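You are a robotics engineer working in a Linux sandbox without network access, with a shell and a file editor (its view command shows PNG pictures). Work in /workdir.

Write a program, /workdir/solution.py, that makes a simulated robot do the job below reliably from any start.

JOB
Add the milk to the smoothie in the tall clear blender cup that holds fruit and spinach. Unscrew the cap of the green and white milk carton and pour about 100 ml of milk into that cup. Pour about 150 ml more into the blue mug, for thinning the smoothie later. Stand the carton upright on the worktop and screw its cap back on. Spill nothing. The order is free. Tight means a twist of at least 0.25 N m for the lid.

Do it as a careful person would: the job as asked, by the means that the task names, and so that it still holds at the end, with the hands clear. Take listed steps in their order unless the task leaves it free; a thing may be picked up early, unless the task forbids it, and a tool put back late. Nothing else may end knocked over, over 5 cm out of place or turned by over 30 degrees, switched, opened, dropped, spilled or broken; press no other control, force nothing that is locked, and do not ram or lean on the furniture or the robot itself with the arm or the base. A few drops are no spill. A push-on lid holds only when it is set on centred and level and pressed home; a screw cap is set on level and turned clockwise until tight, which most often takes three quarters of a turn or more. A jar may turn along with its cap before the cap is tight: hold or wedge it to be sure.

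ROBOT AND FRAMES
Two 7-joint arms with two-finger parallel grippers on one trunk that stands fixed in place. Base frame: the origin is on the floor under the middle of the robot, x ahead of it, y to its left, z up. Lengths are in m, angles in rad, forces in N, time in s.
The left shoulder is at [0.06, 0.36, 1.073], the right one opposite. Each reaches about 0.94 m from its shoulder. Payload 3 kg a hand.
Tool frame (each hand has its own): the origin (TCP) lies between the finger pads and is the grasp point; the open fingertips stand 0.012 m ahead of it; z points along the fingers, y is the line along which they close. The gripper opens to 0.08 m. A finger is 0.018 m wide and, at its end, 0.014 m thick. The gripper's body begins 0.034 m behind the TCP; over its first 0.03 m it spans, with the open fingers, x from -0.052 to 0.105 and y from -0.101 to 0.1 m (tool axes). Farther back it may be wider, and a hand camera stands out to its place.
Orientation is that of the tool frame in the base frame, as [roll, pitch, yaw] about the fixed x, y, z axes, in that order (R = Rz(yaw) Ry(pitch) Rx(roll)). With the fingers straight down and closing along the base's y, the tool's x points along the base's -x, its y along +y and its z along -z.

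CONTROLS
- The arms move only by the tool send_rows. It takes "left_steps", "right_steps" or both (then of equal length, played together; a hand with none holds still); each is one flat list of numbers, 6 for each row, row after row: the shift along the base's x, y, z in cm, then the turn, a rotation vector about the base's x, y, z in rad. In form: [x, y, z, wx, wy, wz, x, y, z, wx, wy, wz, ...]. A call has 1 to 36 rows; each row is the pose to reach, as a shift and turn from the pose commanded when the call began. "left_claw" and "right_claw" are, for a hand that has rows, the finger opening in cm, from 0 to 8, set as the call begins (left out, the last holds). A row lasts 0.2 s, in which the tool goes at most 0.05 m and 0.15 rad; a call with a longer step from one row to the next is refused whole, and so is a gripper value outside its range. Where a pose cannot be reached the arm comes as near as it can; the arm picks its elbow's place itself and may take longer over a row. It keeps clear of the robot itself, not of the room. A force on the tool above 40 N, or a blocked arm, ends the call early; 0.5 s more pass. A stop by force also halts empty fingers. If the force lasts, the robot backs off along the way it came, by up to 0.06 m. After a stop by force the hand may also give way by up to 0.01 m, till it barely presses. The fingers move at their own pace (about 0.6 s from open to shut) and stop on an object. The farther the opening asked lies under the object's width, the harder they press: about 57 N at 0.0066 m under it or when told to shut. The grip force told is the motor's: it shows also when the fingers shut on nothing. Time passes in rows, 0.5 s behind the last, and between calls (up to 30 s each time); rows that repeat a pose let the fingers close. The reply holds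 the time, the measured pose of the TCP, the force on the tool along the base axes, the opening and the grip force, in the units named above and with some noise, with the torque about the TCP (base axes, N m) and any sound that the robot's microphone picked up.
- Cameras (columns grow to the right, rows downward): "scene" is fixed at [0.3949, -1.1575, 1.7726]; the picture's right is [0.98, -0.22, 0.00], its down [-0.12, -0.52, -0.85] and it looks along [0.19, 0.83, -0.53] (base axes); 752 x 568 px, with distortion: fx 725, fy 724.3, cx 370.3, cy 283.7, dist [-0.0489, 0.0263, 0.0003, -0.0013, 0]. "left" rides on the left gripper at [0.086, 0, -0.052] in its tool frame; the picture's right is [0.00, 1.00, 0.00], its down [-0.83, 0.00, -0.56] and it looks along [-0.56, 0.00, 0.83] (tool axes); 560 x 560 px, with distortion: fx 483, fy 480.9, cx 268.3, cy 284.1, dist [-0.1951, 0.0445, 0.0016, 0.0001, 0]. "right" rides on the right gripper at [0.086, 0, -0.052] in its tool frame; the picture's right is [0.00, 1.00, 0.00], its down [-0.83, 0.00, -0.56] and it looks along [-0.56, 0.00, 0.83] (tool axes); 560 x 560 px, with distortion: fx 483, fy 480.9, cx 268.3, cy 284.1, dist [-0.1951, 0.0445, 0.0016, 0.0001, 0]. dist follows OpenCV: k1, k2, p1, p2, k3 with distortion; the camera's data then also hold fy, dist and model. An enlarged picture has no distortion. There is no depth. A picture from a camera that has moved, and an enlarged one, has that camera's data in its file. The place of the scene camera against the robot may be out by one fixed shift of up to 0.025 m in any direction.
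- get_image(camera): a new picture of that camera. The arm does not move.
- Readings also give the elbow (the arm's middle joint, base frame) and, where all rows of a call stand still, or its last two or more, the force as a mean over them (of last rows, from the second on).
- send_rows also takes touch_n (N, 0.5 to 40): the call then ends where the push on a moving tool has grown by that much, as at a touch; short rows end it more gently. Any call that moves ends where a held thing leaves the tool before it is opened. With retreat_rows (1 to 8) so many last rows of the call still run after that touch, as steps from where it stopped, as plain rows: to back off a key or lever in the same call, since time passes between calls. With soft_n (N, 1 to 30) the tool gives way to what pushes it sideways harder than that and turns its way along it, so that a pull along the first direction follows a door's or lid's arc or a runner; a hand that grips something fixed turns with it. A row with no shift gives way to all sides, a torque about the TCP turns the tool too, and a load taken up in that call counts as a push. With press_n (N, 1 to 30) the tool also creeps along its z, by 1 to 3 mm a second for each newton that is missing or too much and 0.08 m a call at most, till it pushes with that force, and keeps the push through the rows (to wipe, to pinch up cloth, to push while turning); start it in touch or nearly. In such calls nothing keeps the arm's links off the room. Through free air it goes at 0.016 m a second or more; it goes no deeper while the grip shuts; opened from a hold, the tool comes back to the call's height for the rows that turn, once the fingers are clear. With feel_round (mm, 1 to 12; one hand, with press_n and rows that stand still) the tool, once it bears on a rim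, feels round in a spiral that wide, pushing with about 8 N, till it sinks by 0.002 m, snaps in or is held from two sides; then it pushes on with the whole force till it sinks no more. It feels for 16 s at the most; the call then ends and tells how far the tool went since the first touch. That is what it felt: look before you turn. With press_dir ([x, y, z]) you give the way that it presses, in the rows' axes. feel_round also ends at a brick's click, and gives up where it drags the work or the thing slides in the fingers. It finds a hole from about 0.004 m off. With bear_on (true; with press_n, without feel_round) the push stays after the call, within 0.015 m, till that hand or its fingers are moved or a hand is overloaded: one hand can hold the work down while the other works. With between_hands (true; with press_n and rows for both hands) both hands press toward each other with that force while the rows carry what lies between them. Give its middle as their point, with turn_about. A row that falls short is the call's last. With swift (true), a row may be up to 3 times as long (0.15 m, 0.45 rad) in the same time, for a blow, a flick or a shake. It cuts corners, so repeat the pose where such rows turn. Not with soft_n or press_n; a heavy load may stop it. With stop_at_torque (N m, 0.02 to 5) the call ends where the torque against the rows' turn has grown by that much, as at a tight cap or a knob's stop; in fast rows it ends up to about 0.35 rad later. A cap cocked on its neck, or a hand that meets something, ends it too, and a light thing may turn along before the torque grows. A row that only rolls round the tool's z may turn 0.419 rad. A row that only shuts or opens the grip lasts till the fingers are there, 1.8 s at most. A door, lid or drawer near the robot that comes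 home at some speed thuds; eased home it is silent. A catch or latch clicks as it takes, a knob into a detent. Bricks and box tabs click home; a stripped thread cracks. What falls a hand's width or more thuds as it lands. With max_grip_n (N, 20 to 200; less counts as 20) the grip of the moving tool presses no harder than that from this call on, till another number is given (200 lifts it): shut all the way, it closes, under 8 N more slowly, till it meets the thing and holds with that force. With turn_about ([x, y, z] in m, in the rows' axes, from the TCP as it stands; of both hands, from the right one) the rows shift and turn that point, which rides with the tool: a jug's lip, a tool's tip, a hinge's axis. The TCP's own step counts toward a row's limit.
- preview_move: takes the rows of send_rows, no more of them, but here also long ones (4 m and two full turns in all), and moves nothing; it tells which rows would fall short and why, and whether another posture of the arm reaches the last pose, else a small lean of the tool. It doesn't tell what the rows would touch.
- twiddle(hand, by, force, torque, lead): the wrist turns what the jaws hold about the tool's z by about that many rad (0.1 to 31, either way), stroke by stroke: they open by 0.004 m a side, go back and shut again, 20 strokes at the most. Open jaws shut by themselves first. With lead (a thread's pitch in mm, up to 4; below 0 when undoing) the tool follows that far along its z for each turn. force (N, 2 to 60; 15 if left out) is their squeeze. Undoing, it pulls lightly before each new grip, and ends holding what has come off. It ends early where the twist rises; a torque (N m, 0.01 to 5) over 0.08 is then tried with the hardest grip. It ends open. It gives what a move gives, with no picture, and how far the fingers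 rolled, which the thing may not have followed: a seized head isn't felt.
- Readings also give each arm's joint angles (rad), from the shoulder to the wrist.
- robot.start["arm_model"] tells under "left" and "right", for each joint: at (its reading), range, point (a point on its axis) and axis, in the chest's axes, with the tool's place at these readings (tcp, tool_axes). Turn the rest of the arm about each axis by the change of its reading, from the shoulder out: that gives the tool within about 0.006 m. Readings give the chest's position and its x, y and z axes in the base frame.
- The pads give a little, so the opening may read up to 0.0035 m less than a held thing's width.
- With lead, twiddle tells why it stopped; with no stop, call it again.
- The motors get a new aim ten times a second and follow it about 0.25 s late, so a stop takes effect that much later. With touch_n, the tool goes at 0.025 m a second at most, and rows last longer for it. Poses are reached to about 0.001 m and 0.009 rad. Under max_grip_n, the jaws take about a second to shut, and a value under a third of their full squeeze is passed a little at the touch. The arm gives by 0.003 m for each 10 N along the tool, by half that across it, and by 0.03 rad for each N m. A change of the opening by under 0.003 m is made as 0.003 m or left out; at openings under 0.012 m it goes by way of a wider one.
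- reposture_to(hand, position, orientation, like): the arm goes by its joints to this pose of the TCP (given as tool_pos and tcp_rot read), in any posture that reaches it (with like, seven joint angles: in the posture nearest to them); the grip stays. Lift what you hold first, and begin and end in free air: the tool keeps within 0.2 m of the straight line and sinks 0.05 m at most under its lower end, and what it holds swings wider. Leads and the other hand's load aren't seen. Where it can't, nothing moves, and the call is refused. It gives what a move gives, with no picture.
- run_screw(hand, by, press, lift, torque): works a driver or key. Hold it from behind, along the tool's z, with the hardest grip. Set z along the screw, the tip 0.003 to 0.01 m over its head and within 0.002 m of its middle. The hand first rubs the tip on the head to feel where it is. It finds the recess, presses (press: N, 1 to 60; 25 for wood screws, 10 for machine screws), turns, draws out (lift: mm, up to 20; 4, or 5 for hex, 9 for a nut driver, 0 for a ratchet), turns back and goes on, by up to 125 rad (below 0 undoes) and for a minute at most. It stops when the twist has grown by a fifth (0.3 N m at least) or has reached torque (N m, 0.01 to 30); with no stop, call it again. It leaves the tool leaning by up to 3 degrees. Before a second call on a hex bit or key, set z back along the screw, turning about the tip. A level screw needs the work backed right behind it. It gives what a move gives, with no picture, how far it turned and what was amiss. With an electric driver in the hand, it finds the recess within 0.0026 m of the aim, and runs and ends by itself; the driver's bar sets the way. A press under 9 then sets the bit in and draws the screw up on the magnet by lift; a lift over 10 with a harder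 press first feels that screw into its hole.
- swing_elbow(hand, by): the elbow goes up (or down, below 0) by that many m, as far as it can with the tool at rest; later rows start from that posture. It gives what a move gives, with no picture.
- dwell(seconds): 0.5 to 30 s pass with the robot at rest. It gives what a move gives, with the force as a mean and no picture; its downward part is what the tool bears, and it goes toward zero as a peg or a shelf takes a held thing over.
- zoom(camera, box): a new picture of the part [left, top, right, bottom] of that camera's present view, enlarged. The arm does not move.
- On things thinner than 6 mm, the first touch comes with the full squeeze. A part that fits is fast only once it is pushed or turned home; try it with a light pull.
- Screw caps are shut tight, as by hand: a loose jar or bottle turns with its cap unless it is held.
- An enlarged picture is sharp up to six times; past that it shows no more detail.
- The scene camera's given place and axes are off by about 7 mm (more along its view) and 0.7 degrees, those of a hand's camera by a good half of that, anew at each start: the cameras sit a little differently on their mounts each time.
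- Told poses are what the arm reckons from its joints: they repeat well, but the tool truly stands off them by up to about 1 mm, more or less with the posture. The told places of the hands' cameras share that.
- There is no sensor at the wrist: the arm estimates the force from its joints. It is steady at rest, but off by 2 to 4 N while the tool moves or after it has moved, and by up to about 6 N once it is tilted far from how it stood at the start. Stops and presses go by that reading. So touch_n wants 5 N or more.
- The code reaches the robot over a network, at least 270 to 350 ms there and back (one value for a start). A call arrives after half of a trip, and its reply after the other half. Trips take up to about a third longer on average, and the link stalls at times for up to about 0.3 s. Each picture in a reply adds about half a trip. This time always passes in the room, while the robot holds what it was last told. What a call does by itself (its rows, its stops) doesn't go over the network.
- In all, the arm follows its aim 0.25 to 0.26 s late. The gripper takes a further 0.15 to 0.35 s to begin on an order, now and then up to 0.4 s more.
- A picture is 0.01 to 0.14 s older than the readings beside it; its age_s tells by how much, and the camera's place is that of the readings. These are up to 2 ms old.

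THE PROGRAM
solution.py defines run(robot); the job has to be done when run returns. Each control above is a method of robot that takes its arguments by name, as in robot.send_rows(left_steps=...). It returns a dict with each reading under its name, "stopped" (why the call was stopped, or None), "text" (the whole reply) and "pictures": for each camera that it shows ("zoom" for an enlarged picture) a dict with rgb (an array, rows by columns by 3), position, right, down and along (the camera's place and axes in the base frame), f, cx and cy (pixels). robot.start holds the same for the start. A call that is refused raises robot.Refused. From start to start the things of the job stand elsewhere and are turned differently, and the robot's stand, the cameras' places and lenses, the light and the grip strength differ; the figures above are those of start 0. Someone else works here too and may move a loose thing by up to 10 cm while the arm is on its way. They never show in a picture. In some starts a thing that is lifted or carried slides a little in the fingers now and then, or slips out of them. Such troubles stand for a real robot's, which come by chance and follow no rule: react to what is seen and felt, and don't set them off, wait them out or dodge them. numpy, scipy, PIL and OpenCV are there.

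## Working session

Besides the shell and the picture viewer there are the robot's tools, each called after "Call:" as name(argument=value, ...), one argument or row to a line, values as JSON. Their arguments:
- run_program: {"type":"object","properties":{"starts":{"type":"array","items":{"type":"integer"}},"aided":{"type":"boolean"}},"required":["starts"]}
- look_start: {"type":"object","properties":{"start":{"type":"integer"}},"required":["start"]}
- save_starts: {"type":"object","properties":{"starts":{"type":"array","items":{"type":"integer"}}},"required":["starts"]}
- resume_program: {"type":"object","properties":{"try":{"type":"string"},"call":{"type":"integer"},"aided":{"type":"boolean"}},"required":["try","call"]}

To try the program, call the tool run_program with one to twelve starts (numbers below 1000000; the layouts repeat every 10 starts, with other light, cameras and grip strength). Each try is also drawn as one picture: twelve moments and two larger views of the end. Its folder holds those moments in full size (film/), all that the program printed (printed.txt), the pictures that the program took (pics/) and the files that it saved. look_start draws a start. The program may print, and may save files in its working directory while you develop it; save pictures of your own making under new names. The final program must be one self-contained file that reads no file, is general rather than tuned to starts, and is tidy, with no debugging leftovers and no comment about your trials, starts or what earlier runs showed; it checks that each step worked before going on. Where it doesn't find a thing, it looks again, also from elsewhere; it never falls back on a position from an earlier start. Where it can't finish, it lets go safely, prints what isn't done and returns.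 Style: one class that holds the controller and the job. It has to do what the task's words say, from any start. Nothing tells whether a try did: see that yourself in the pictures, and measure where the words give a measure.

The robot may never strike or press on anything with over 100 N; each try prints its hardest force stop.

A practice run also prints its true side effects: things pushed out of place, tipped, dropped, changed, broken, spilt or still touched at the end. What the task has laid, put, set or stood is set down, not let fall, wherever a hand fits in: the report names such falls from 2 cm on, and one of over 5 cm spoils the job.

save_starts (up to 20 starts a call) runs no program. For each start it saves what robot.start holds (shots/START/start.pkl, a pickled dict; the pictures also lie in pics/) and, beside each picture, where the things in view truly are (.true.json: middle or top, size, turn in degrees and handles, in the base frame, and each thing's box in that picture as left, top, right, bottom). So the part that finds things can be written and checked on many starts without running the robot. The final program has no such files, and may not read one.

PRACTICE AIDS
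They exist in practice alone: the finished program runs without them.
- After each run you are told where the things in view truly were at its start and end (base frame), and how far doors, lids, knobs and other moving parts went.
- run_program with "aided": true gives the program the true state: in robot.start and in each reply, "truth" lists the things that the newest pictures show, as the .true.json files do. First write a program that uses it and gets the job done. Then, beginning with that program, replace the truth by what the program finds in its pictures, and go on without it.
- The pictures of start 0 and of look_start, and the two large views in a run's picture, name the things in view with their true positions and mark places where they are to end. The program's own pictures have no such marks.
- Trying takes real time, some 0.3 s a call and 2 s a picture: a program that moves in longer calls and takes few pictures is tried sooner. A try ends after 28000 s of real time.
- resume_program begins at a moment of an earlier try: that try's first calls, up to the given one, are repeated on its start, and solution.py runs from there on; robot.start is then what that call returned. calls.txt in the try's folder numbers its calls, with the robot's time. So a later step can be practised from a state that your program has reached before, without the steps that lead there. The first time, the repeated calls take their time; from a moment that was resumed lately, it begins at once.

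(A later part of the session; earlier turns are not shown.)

```bash
cd /workdir; ls; ls dev; cat solution.py; wc dev/job.py; cat dev/wrap.py
```

```text
dev
mont.py
pics
runs
shots
solution.py
start0
__pycache__
base.py
cam.py
cup.pk
cupdata.py
ed.py
ev.py
fake.py
fit2.py
fitm.py
job.py
job_v1.py
job_v2.py
job_v3.py
kin.py
mugl.py
scales.py
sh2.py
show.py
simmeter.py
slides.py
t1.py
t2.py
t3.py
t4.py
t46.py
t47.py
t48.py
t49.py
t5.py
t50.py
t51.py
t6.py
tips.py
v1.py
v10.py
v2.py
v3.py
v4.py
v5.py
v6.py
v7.py
v8.py
v9.py
vis.py
wrap.py
import sys,os; sys.path.insert(0,'/workdir/dev')
from wrap import *
from fake import L
class D(Dev):
    first=True
    def carry(s,*a,**k):
        if k.get('step')==0.008: s.picture('right')
        r=super().carry(*a,**k); s.picture('right'); return r
    def call(s,control,**a):
        r=super().call(control,**a)
        if 'feel_round' in a or (control=='twiddle' and a['by']>0):
            T=s.truth; print(control,'off',np.round(1e3*(np.array(T['lid']['centre'])-T['milk carton']['centre'])[:2]),'z',T['lid']['centre'][2],'tilt',T['lid']['tilt'],'tcp',r['left_tool_pos'],r['stopped'],{k:v for k,v in r.items() if not k.startswith(('left','right','chest','head')) and k not in('text','t','truth','pictures','stopped')})
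        return r
    def set_cap_on(s):
        if s.first:
            s.first=False; d=[(0,0),(2,0),(-2,0),(0,2),(3,0),(-3,0),(0,-3),(0,0),(2.5,2.5),(0,0)][s.l]; print('error',s.neck_error*1e3,'added',d); s.neck_error=s.neck_error+np.array(d)*1e-3
        return super().set_cap_on()
def run(robot):
    T={t['name']:t for t in robot.start['truth']}; wt=T['worktop']['top']
    j=D(robot); j.l=min(L,key=lambda k:gap(L[k][0],T['milk carton']['centre']))
    go(j); print('left',j.weights is not None and round(j.weights@j.milk))
    if j.closed and j.grip_pose is None:
        try:
            for n in('carton','mug','cup'): weigh(j,n,wt)
        except Exception as e: print('weigh',repr(e)[:150])
 1340  7905 67376 dev/job.py
import sys,pickle,time,traceback,numpy as np,warnings
warnings.filterwarnings('ignore')
import job
from job import *
np.set_printoptions(precision=4,suppress=True,linewidth=200)
class Dev(job.MilkJob):
    n=0; k=0; truth={}
    def log(s,*a):
        print(*a,file=open('log.txt','a'))
    def call(s,control,**a):
        t0=time.time(); r=super().call(control,**a); s.n+=1; fr=[f.name for f in traceback.extract_stack()[:-1] if f.filename.endswith(('job.py','wrap.py','solution.py')) and f.name not in('noted_','<genexpr>','call','send','glide','run','attempt','logged','picture','enlargement')]
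        s.truth=dict(s.truth,**{t['name']:t for t in r.get('truth',[])})
        T={t['name']:t for t in r.get('truth',[])}
        tr=' '.join('%s%s y%s t%s'%(n[:4],T[n]['centre'],T[n]['yaw'],T[n]['tilt']) for n in('milk carton','lid','mug','tall blender cup') if n in T)
        ex={x:b for x,b in r.items() if not x.startswith(('left_','right_','chest','head')) and x not in('text','t','truth','pictures') and b not in(None,'')}
        h='left' if any('left' in str(x) for x in list(a)+[a.get('hand'),a.get('camera')]) else 'right'; R=s.readings
        st='' if control in('get_image','zoom') else '%s %s F%s T%s w%s g%s q%s'%(R[h+'_tool_pos'],R[h+'_tcp_rot'],R[h+'_force'],R[h+'_wrist_torque'],R[h+'_width'],R[h+'_grip_force'],np.round(R[h+'_joint angles'],2).tolist())
        s.log(s.n,'t',R['t'],'(%.0f)'%(time.time()-t0),'/'.join(fr[-3:]),control,h,st,ex or '','|',tr)
        s.where='_'.join(fr[-2:]); s.T=T
        return r
    def keep(s,pic,kind):
        pickle.dump(dict(pic,truth=s.T,place=dict(s.place),t=s.readings['t']),open('%03d_%s_%s.pkl'%(s.n,s.where,kind),'wb')); return pic
    def picture(s,hand,corrected=True): return s.keep(super().picture(hand,corrected),hand)
    def enlargement(s,*a): return s.keep(super().enlargement(*a),'zoom')
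    tips=[]
    def tip(s,name,path,rolls):
        a=dict(name=name,then=s.readings['t'],start=s.roll(),rolls=rolls,zero=0.0); r=super().tip(name,path,rolls)
        a.update(t=s.readings['t'],end=s.roll(),pause=r,served=s.served[name],n=s.n,F=s.readings['right_force']); s.tips.append(a); pickle.dump(s.tips,open('tips.pk','wb'))
        s.log('   ## tip %s %.1f->%.1f rows %d pause %s served %.0f left %.0f gain %.2f'%(name,np.degrees(a['start']),np.degrees(a['end']),len(rolls),r,a['served'],s.weights@s.milk,s.weights@s.gains)); return r
    def read_level(s,name,pic):
        super().read_level(name,pic); s.log('   ## read -> %.0f'%(s.served[name]))
    def attempt(s,step,*a):
        def logged(*a):
            try: step(*a)
            except Exception: s.log(traceback.format_exc()); raise
        return super().attempt(logged,*a)
    def note(s,tag):
        s.log('   ##',tag,{k:np.round(v,4).tolist() for k,v in s.place.items()},'yaw',s.carton_yaw and round(np.degrees(s.carton_yaw),1),'handle',s.handle and round(np.degrees(s.handle)),'edge',s.edge,'spot',s.spot,s.spot_yaw,'mount',{h:np.round(1e3*m,1).tolist() for h,m in s.mount_error.items()})
def noted(name):
    def noted_(s,*a,**k):
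        r=getattr(super(Dev,s),name)(*a,**k); s.note('%s%s -> %s'%(name,[x for x in a if isinstance(x,(str,list))],r if not isinstance(r,tuple) else r[0])); return r
    setattr(Dev,name,noted_)
for n in('scan','sight_carton','glance','choose_spot','measure_vessel','drift','held_cap','lower_carton','choose_pour','pick_up_cap'):
    if hasattr(job.MilkJob,n): noted(n)
def go(j):
    t0=time.time()
    try: j.run(); print('ended t',j.readings['t'],'wall %.0f'%(time.time()-t0))
    except Exception as e: j.log(traceback.format_exc()); print('FAILED t',j.readings['t'],repr(e)[:200])
def weigh(j,name,wt,tag=''):
    """dev only: put a thing on the kitchen scale with the left hand and photograph the display"""
    S=np.array([wt[0]-0.015-0.025,wt[1]+0.525+0.02]); xy=j.place[name]; h='left'
    yaw=nearest_face(j.carton_yaw,0.0) if name=='carton' else j.heading(h,xy); yawS=j.heading(h,S)
    side=0 if name=='carton' else (1 if name=='cup' else (-1 if np.sin(j.handle-yaw)>0 else 1))
    z={'carton':TOP_GRIP,'mug':MUG_RIM-0.011,'cup':CUP_RIM-0.008}[name]; r={'carton':0,'mug':0.037,'cup':0.0385}[name]
    def P(xy,yaw,dz,lean): return at(xy,z+dz)+side*r*unit(yaw+QUARTER),turn(unit(yaw-QUARTER)*lean)@pointing_down(yaw)
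    for lean in np.radians(np.arange(0,61,3)):
        if max(j.stretch(h,P(xy,yaw,0.02,lean)),j.stretch(h,P(S,yawS,0.04,lean)))<0.69: break
    a,b=P(xy,yaw,0,lean),P(S,yawS,0.018,lean); op=0.08 if name=='carton' else 0.034
    def hi(p,dz): return shifted(p,dz*UP-0.5*dz*unit(j.heading(h,p[0])))
    def carry(a,b,up):
        j.travel(h,backed(a,0.05),left_claw=op*100); j.glide(h,a,step=0.008); j.set_claw(h,0)
        j.glide(h,shifted(a,0.02*UP),hi(a,up),hi(b,up),shifted(b,0.02*UP),step=0.022); j.glide(h,shifted(b,-0.002*UP),step=0.003,touch_n=12)
        j.set_claw(h,op); j.glide(h,backed(j.pose(h),0.06))
    up=0.13 if name=='carton' else 0.11 if name=='cup' and j.place['mug'][0]>0.7 else 0.045
    j.move_watcher(backed(a,0.1)); carry(a,b,up)
    D=np.array([wt[0]-0.015,wt[1]+0.525-0.085,0.918])
    j.move_watcher(j.looking_at(h,D,np.pi+0.25,0.9,0.42)); pic=j.picture(h)
    zm=j.enlargement(h,pic,D,0.06); cv2.imwrite('scale_%s%s.png'%(name,tag),zm['rgb'][...,::-1])
    j.move_watcher(backed(b,0.1))
    if name=='carton':
        A=np.array([wt[0]-0.29,wt[1]+0.67]); carry(b,P(A,j.heading(h,A),0,lean),0.04)
    else: carry(b,a,up)
    j.go_to_lookout(h)
```

```bash
cd /workdir; sed -n 1,420p dev/job.py
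```

```text
"""Pours milk from a screw-capped carton into a blender cup and a mug, then closes the carton again.

The right hand stands the carton where both hands reach it, holds it from the side and pours.
The left hand works the cap, and its camera watches the milk rise.
"""
import itertools
import warnings

import cv2
import numpy as np
from scipy.ndimage import gaussian_filter1d, uniform_filter1d
from scipy.optimize import least_squares
from scipy.spatial import cKDTree
from scipy.spatial.transform import Rotation, Slerp

UP = np.array([0.0, 0.0, 1.0])
QUARTER = np.pi / 2

# The things of the job (m).
TABLE = 0.9
CARTON_HALF, CARTON_TOP = 0.0345, TABLE + 0.218
COLLAR_R, COLLAR_Z = 0.0167, TABLE + 0.22
NECK_R, NECK_TOP = 0.0105, TABLE + 0.233
CAP_R, CAP_HALF, CAP_FOOT = 0.0135, 0.0055, TABLE + 0.2233
MUG_R, MUG_GLAZE_R, MUG_INNER_R, MUG_RIM = 0.039, 0.0374, 0.035, TABLE + 0.095
CUP_R, CUP_RIM_R, CUP_RIM = 0.0475, 0.039, TABLE + 0.138
RIM = {"cup": CUP_RIM, "mug": MUG_RIM}
CUP_WALL = (0.003, 0.006, 0.012, 0.022, 0.04, 0.11), (0.024, 0.028, 0.0315, 0.034, 0.036, 0.038)  # heights, radii

# The milk (ml).
AMOUNTS = {"cup": 100, "mug": 150}
SCALES = {"cup": ((0.012, 0.035, 0.045), (15, 59, 80)),  # the levels that show well, and the milk at each
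          "mug": ((0.012, 0.07), (15, 236))}
POUR_RATE = 13  # a second

# The robot (m): heights of the TCP in each grip, and the arm's build.
TOP_GRIP, SIDE_GRIP, CAP_GRIP = CARTON_TOP - 0.011, TABLE + 0.125, NECK_TOP + 0.0055
CARRY_HEIGHT, LONGEST_SLIDE, ASIDE_Y = 0.022, 0.09, -0.42
CAP_TORQUE = 0.55  # N m
WRIST_BACK, WRIST_OUT, REACH = 0.207, 0.088, 0.695
HAND_BOXES = (((-0.034, 0.034), (-0.103, 0.103), (-0.1, -0.034)),
              ((-0.052, 0.108), (-0.03, 0.03), (-0.1, -0.034)),
              ((-0.01, 0.01), (-0.055, 0.055), (-0.034, 0.012)),
              ((-0.065, 0.065), (-0.065, 0.065), (-0.29, -0.1)))
LOOKOUTS = {"left": ((0.25, 0.0), (0.12, -0.5), (0.35, 0.45)), "right": ((-0.27, 0.0), (-0.15, 0.5), (-0.36, -0.45))}
ROW_TIME, ARM_LAG, TICK = 0.2, 0.25, 0.05  # s


# ---------------------------------------------------------------------------------------------- geometry

def unit(angle):
    """Level unit vector(s) at a heading."""
    return np.stack([np.cos(angle), np.sin(angle), np.zeros_like(angle, dtype=float)], -1)


def at(xy, z):
    return np.array([xy[0], xy[1], z], float)


def turn(vector):
    return Rotation.from_rotvec(vector).as_matrix()


def turn_between(first, second):
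    return Rotation.from_matrix(second @ first.T).as_rotvec()


def gap(first, second):
    """Level distance between two places."""
    return float(np.hypot(first[0] - second[0], first[1] - second[1]))


def pose_gap(first, second):
    """Distance between two poses, a radian counting as 0.1 m."""
    return np.linalg.norm(first[0] - second[0]) + 0.1 * np.linalg.norm(turn_between(first[1], second[1]))


def nearest_face(yaw, heading):
    """The one of a square's four directions that lies nearest to a heading."""
    return heading + (yaw - heading + QUARTER / 2) % QUARTER - QUARTER / 2


def pointing_down(yaw):
    """Tool axes with the fingers down and the camera looking toward `yaw`."""
    return turn(UP * yaw) @ np.diag([-1.0, 1.0, -1.0])


def pointing_level(yaw, roll=0.0):
    """Tool axes with the fingers toward `yaw` and the camera below; a roll tips what is held to the right."""
    return np.c_[-UP, unit(yaw + QUARTER), unit(yaw)] @ turn(UP * roll)


def shifted(pose, shift):
    return pose[0] + shift, pose[1]


def backed(pose, distance):
    return shifted(pose, -distance * pose[1][:, 2])


def placed(pose, points):
    return pose[0] + points @ pose[1].T


def lattice(boxes, step=0.014):
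    """Points that fill boxes, each given by its three ranges."""
    grids = [np.meshgrid(*(np.linspace(a, b, int((b - a) / step) + 2) for a, b in box)) for box in boxes]
    return np.concatenate([np.stack(grid, -1).reshape(-1, 3) for grid in grids])


def plane(centre, half, step, z):
    """A square grid of points on a level plane, indexed [x, y]."""
    u = np.arange(-round(half / step), round(half / step) + 1) * step
    x, y = np.meshgrid(centre[0] + u, centre[1] + u, indexing="ij")
    return np.stack([x, y, np.full_like(x, z)], -1)


def lift_needed(points, obstacles, margin=0.01):
    """How far points must rise to clear the worktop and upright cylinders (xy, radius, top)."""
    floor = np.full(len(points), TABLE)
    for xy, radius, top in obstacles:
        over = np.linalg.norm(points[:, :2] - xy, axis=1) < radius + margin
        floor[over] = np.maximum(floor[over], top)
    return max(0.0, float(np.max(floor + margin - points[:, 2])))


def raised_clear(poses, points, obstacles, slope=0.8):
    """The path of a body, raised by gentle ramps where it would touch something."""
    places = np.array([p for p, _ in poses])
    bodies = [placed(pose, points) for pose in poses]
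    needed = places[:, 2] + [max(lift_needed(body, obstacles), TABLE + 0.016 - body[:, 2].min()) for body in bodies]
    steps = [gap(a[0], b[0]) + 0.1 * np.linalg.norm(turn_between(a[1], b[1])) for a, b in zip(poses, poses[1:])]
    way = np.r_[0, np.cumsum(steps)]
    heights = np.max(needed - slope * abs(way[:, None] - way), axis=1)
    return [(at(p, z), axes) for (p, axes), z in zip(poses, heights)]


def between(poses, marks, where):
    """Poses at the places `where` along a path whose own poses stand at the rising `marks`."""
    where = np.clip(where, marks[0], marks[-1])
    places = np.stack([np.interp(where, marks, [p[k] for p, _ in poses]) for k in range(3)], -1)
    return list(zip(places, Slerp(marks, Rotation.from_matrix([axes for _, axes in poses]))(where).as_matrix()))


# -------------------------------------------------------------------------------------------------- milk

def kept_volume(tilt):
    """The most milk (ml) that stays under the lip of the carton at a tilt."""
    width, height, bore = 0.0657, 0.216, 0.009
    below_lip = NECK_TOP - TABLE - (np.arange(40) + 0.5) / 40 * height
    depths = (width - bore) / 2 + below_lip / np.tan(np.asarray(tilt))[..., None]
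    return 1e6 * width * height * np.clip(depths, 0, width).mean(-1)


def outflow(excess):
    """The usual flow (ml/s) over the lip when the carton holds so much more than it can keep."""
    return 15.6 * (np.maximum(excess, 0) / 84) ** 1.24


def drained(milk, gains, tilts):
    """What is left of the milk after a course of tilts, one for each TICK; `gains` scale the usual flow."""
    for kept in kept_volume(tilts):
        milk = milk - TICK * gains * outflow(milk - kept)
    return milk


def tilt_course(start, pause, rows):
    """The tilt at each TICK of a call: it rests for `pause` (s), follows the rows, and rests till the reply."""
    times = pause + ROW_TIME * np.arange(len(rows) + 1)
    return np.interp(np.arange(TICK / 2, times[-1] + 0.5 - ARM_LAG, TICK), times, np.r_[start, rows])


# ------------------------------------------------------------------------------------------------ vision

def project(pic, points):
    """Pixels of base-frame points; points out of view land far outside the picture."""
    d = np.asarray(points, float) - pic["position"]
    depth = d @ pic["along"]
    safe = np.maximum(depth, 1e-4)
    x, y = d @ pic["right"] / safe, d @ pic["down"] / safe
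    r2 = np.minimum(x * x + y * y, 4.0)
    k1, k2, p1, p2, k3 = pic.get("dist", np.zeros(5))
    gain = 1 + k1 * r2 + k2 * r2 ** 2 + k3 * r2 ** 3
    u = x * gain + 2 * p1 * x * y + p2 * (r2 + 2 * x * x)
    v = y * gain + p1 * (r2 + 2 * y * y) + 2 * p2 * x * y
    uv = np.stack([pic["f"] * u + pic["cx"], pic.get("fy", pic["f"]) * v + pic["cy"]], -1)
    return np.where(((depth > 1e-3) & (r2 < 1.2))[..., None], uv, -1e3)


def sample(pic, layer, points, outside=np.nan):
    """Values of an image layer where the points show."""
    uv = project(pic, points).astype(np.float32)
    flat = uv.reshape(-1, 2)
    padded = np.resize(flat, (-(-len(flat) // 1024), 1024, 2))
    values = cv2.remap(layer, padded[..., 0], padded[..., 1], cv2.INTER_LINEAR, borderMode=cv2.BORDER_REPLICATE)
    values = values.ravel()[:len(flat)].reshape(uv.shape[:-1])
    seen = (uv >= 0).all(-1) & (uv[..., 0] <= layer.shape[1] - 1) & (uv[..., 1] <= layer.shape[0] - 1)
    return np.where(seen, values, outside).astype(np.float32)


def camera_axes(pic):
    return np.c_[pic["right"], pic["down"], pic["along"]]


def remounted(pic, error):
    """The picture with its camera shifted and turned on its mount by `error` (six numbers, tool axes)."""
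    axes = turn(pic["tool"] @ error[3:]) @ camera_axes(pic)
    return dict(pic, position=pic["position"] + pic["tool"] @ error[:3], **dict(zip(("right", "down", "along"), axes.T)))


def channels(pic, blur=0.7):
    return cv2.split(cv2.GaussianBlur(pic["rgb"].astype(np.float32), (0, 0), blur))


def ramp(value, low, high):
    return np.clip((value - low) / (high - low), 0, 1).astype(np.float32)


def peak(profiles, offsets):
    """Sub-sample place and height of each row's maximum."""
    profiles = np.nan_to_num(profiles, nan=-9.0)
    rows = np.arange(len(profiles))
    i = np.argmax(profiles[:, 1:-1], 1) + 1
    a, b, c = profiles[rows, i - 1], profiles[rows, i], profiles[rows, i + 1]
    shift = np.clip(0.5 * (a - c) / np.minimum(a - 2 * b + c, -1e-9), -1, 1)
    return offsets[i] + shift * (offsets[1] - offsets[0]), b


def facing_wall(pic, centres, radius, heights, spread):
    """Points on the side of upright cylinders that faces the camera, indexed [centre, height, angle]."""
    toward = pic["position"] - centres
    heading = np.arctan2(toward[..., 1], toward[..., 0])
    spokes = unit(heading[..., None] + np.asarray(spread))[..., None, :, :]
    levels = np.asarray(heights)[:, None, None] * UP
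    return centres[..., None, None, :] * [1, 1, 0] + spokes * np.reshape(radius, (-1, 1, 1)) + levels


def fit_circle(response, guess, z, radii, search, floor):
    """The level circle, of about one of the `radii`, with the strongest `response(centre, spokes, radii)`.

    Returns its middle and the points on it where the response passes `floor`, or None."""
    spokes = unit(np.radians(np.arange(0, 360, 4.0)))
    shifts = plane(guess, search, 0.0007, z).reshape(-1, 1, 3)
    votes = [np.clip(np.nan_to_num(response(shifts, spokes, r)), 0, 3 * floor).sum(1) for r in radii]
    k, i = np.unravel_index(np.argmax(votes), np.shape(votes))
    middle, radius = shifts[i, 0], radii[k]
    for span in (0.002, 0.0015):
        offsets = np.linspace(-span - 0.0004, span + 0.0004, 33)
        where, strength = peak(response(middle, spokes[:, None], (radius + offsets)[:, None]), offsets)
        good = (strength > floor) & (abs(where) < span)
        if good.sum() < 20:
            return None
        points = middle + spokes[good] * (radius + where[good])[:, None]
        fit = least_squares(
            lambda v: np.r_[np.linalg.norm(points[:, :2] - v[:2], axis=1) - radius - v[2], v[2]],
            np.r_[middle[:2], 0], loss="cauchy", f_scale=0.0003, x_scale=0.001, gtol=1e-14)
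        middle, radius = at(fit.x, z), radius + fit.x[2]
    return middle[:2], points[abs(fit.fun[:-1]) < 0.0006]


def find_edge(pic):
    """The x of the worktop's front edge: the farthest long step from dark to light, or None."""
    xs = np.arange(0.38, 0.7, 0.002)
    x, y = np.meshgrid(xs, pic["position"][1] + np.linspace(-0.2, 0.2, 41))
    light = sample(pic, np.log(sum(channels(pic)) + 30), np.stack([x, y, np.full_like(x, TABLE)], -1))
    steps = np.median(np.nan_to_num(light[:, 4:] - light[:, :-4]), axis=0)
    return xs[2:-2][steps > 0.5 * steps.max()][-1] if steps.max() > 0.06 else None


def greenness(pic):
    r, g, b = channels(pic)
    return (g - np.maximum(r, b)) / (g + 12)


def square_top(pic, centre, half, step=0.002):
    """The best place (score, xy, yaw) for a green square of the carton's size at the height of its top."""
    grid = plane(centre, half, step, CARTON_TOP)
    green = sample(pic, ramp(greenness(pic), 0.08, 0.3), grid, 0.0)
    local = plane((0, 0), 0.07, step, 0)
    yaws = np.radians(np.arange(0, 90, 5))
    scores = []
    for yaw in yaws:
        reach = np.maximum(abs(local @ unit(yaw)), abs(local @ unit(yaw + QUARTER)))
        inside = (reach < CARTON_HALF) & (np.linalg.norm(local, axis=-1) > 0.018)
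        around = (reach > CARTON_HALF + 0.002) & (reach < CARTON_HALF + 0.012)
        kernel = inside / inside.sum() - around / around.sum()
        scores.append(cv2.filter2D(green, -1, kernel.astype(np.float32), borderType=cv2.BORDER_CONSTANT))
    k, i, j = np.unravel_index(np.argmax(scores), np.shape(scores))
    return float(scores[k][i, j]), grid[i, j, :2], yaws[k]


def paleness(pic):
    """A layer that is high on white and on the worktop, and low on green."""
    r, g, _ = channels(pic)
    return np.log((r + 8) / (g + 8))


def find_collar(pic, guess):
    """The white collar round the carton's neck: its middle and points on its edge, or None."""
    pale = paleness(pic)
    white = np.percentile(sample(pic, pale, plane(guess, 0.022, 0.001, COLLAR_Z), -1), 97) - 0.2

    def white_to_green(centre, spokes, radii):
        inner, within, without, outer = (sample(pic, pale, centre + spokes * (radii + extra))
                                         for extra in (-0.0013, -0.0005, 0.0005, 0.002))
        return (within - without) * (inner > np.maximum(white, outer + 0.2))

    return fit_circle(white_to_green, guess, COLLAR_Z, COLLAR_R * np.linspace(0.9, 1.1, 5), 0.012, 0.08)


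def square_yaw(pic, xy, yaw):
    """Refines the carton's turn on the edges of its top that stand against the background."""
    pale = paleness(pic)
    along, offsets = np.linspace(-0.028, 0.028, 29), np.linspace(-0.005, 0.005, 41)
    middle = at(xy, CARTON_TOP)
    toward = pic["position"] - middle
    for span in (0.1, 0.02):
        turns = np.linspace(-span, span, 21)
        score = np.zeros(len(turns))
        for n, extra in enumerate(turns):
            for k in range(4):
                out, side = unit(yaw + extra + k * QUARTER), unit(yaw + extra + (k + 1) * QUARTER)
                if toward @ out < CARTON_HALF + 0.01:
                    points = middle + side * along[:, None, None] + out * (CARTON_HALF + offsets)[:, None]
                    profile = np.nan_to_num(sample(pic, pale, points)).mean(0)
                    score[n] += np.sum(np.maximum(profile[2:] - profile[:-2], 0) ** 2)
        yaw += peak(score[None], turns)[0][0]
    return yaw


def find_carton(pic, guess, half=0.16):
    """The carton's top in a close picture: (xy, yaw, points on the collar's edge), or None."""
    score, xy, yaw = square_top(pic, guess, half)
    collar = find_collar(pic, xy) if score > 0.35 else None
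    if collar is None or len(collar[1]) < 20:
        return None
    return collar[0], square_yaw(pic, collar[0], yaw), collar[1]


def fit_mount(views):
    """The camera's error on its mount and the collar's middle that make several views agree, and their misfit.

    Each view is a picture and the points on the collar's edge that were found in it."""
    rays = [(points - pic["position"]) @ camera_axes(pic) for pic, points in views]

    def misfits(v):
        parts = [v[:3] / 0.003, v[3:6] / 0.004]
        for (pic, _), local in zip(views, rays):
            camera = remounted(pic, v[:6])
            d = local @ camera_axes(camera).T
            points = camera["position"] + d * (COLLAR_Z - camera["position"][2]) / d[:, 2:]
            parts.append((np.linalg.norm(points[:, :2] - v[6:], axis=1) - COLLAR_R) / 0.0008)
        return np.concatenate(parts)

    fit = least_squares(misfits, np.r_[np.zeros(6), views[-1][1].mean(0)[:2]], x_scale=0.001)
    return fit.x[:6], fit.x[6:], 0.0008 * np.sqrt(np.mean(fit.fun[6:] ** 2))


def shows_flap(pic, xy, yaw):
    """Whether the face of the carton that is seen along `yaw` has a green flap; the other faces carry the label."""
    row = at(xy, CARTON_TOP) - CARTON_HALF * unit(yaw) + np.linspace(-0.006, 0.006, 7)[:, None] * unit(yaw + QUARTER)
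    flap, below = (np.median(sample(pic, greenness(pic), row - depths[:, None, None] * UP, 0))
                   for depths in (np.linspace(0.012, 0.018, 4), np.linspace(0.035, 0.06, 12)))
    return flap - below > 0.14


def same_view(before, after, box):
    """Whether the colours within a box (shares of the picture) show about where they did in an earlier picture."""
    left, top, right, bottom = np.rint(140 * np.array(box)).astype(int)
    first, second = (cv2.resize(paleness(pic), (140, 140), interpolation=cv2.INTER_AREA) for pic in (before, after))
    patch, around = first[top:bottom, left:right], second[top - 8:bottom + 8, left - 8:right + 8]
    return patch.std() < 0.03 or cv2.matchTemplate(around, patch, cv2.TM_CCOEFF_NORMED).max() > 0.6


def cap_misfit(pic, guess):
    """How far the cap's lower edge shows from where it is on a closed carton; infinity if it is not found."""
    pale, collar = paleness(pic), find_collar(pic, guess)
    xy = guess if collar is None else collar[0]

    def green_to_white(centre, spokes, radii):
        within, without = (sample(pic, pale, centre + spokes * (radii + extra)) for extra in (-0.0007, 0.0007))
        return without - within

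    foot = fit_circle(green_to_white, xy, CAP_FOOT, [CAP_R], 0.009, 0.1)
    return np.inf if foot is None else gap(foot[0], xy)


def fit_cap(pic, pose, lying=False):
    """How the cap's outline lies off a pose: its shift and, unless it is lying flat, its turn about y; or None."""
    around = unit(np.radians(np.arange(0, 360, 3.0)))
    rings = (CAP_R, CAP_HALF), (CAP_R, 0.0013 - CAP_HALF), (CAP_R - 0.0015, -CAP_HALF)
    body = np.concatenate([around * radius + z * UP for radius, z in rings])
    green, free = greenness(pic), np.array([1, 1, not lying, not lying])
    level = 0 if lying else np.percentile(sample(pic, green, placed(pose, 0.5 * body), 0), 60)
    size = int(0.0014 * pic["f"] / np.linalg.norm(pose[0] - pic["position"]))
    mask = cv2.morphologyEx(np.uint8(green > max(0.5 * level, 0.08)), cv2.MORPH_OPEN, np.ones((size, size), np.uint8))
    _, labels, stats, _ = cv2.connectedComponentsWithStats(mask)
    if len(stats) < 2:
        return None
    normals = around[::3, :2].T
    pixels = cv2.convexHull(cv2.findNonZero(np.uint8(labels == 1 + np.argmax(stats[1:, cv2.CC_STAT_AREA]))))
    extent = (pixels[:, 0] @ normals).max(0)

    def misfits(v):
        off = v * free
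        points = placed(pose, placed((off[:3], turn([0, off[3], 0])), body))
        return ((project(pic, points) @ normals).max(0) - extent) / pic["f"]

    fit = least_squares(misfits, np.zeros(4), loss="soft_l1", f_scale=0.002, x_scale=[0.001] * 3 + [0.05], gtol=1e-14)
    return fit.x * free if np.median(abs(fit.fun)) < (0.012 if lying else 0.003) else None


def spot_cap(pic, centre, half):
    """The rough place of a lone green patch of the cap's size on the worktop, or None."""
    grid = plane(centre, half, 0.002, TABLE + CAP_HALF)
    green = sample(pic, ramp(greenness(pic), 0.1, 0.3), grid, 0.0)
    reach = np.linalg.norm(plane((0, 0), 0.034, 0.002, 0), axis=-1)
    inside, around = reach < CAP_R, (reach > 0.021) & (reach < 0.033)
    kernel = inside / inside.sum() - 3 * around / around.sum()
    scores = cv2.filter2D(green, -1, kernel.astype(np.float32), borderType=cv2.BORDER_CONSTANT)
```

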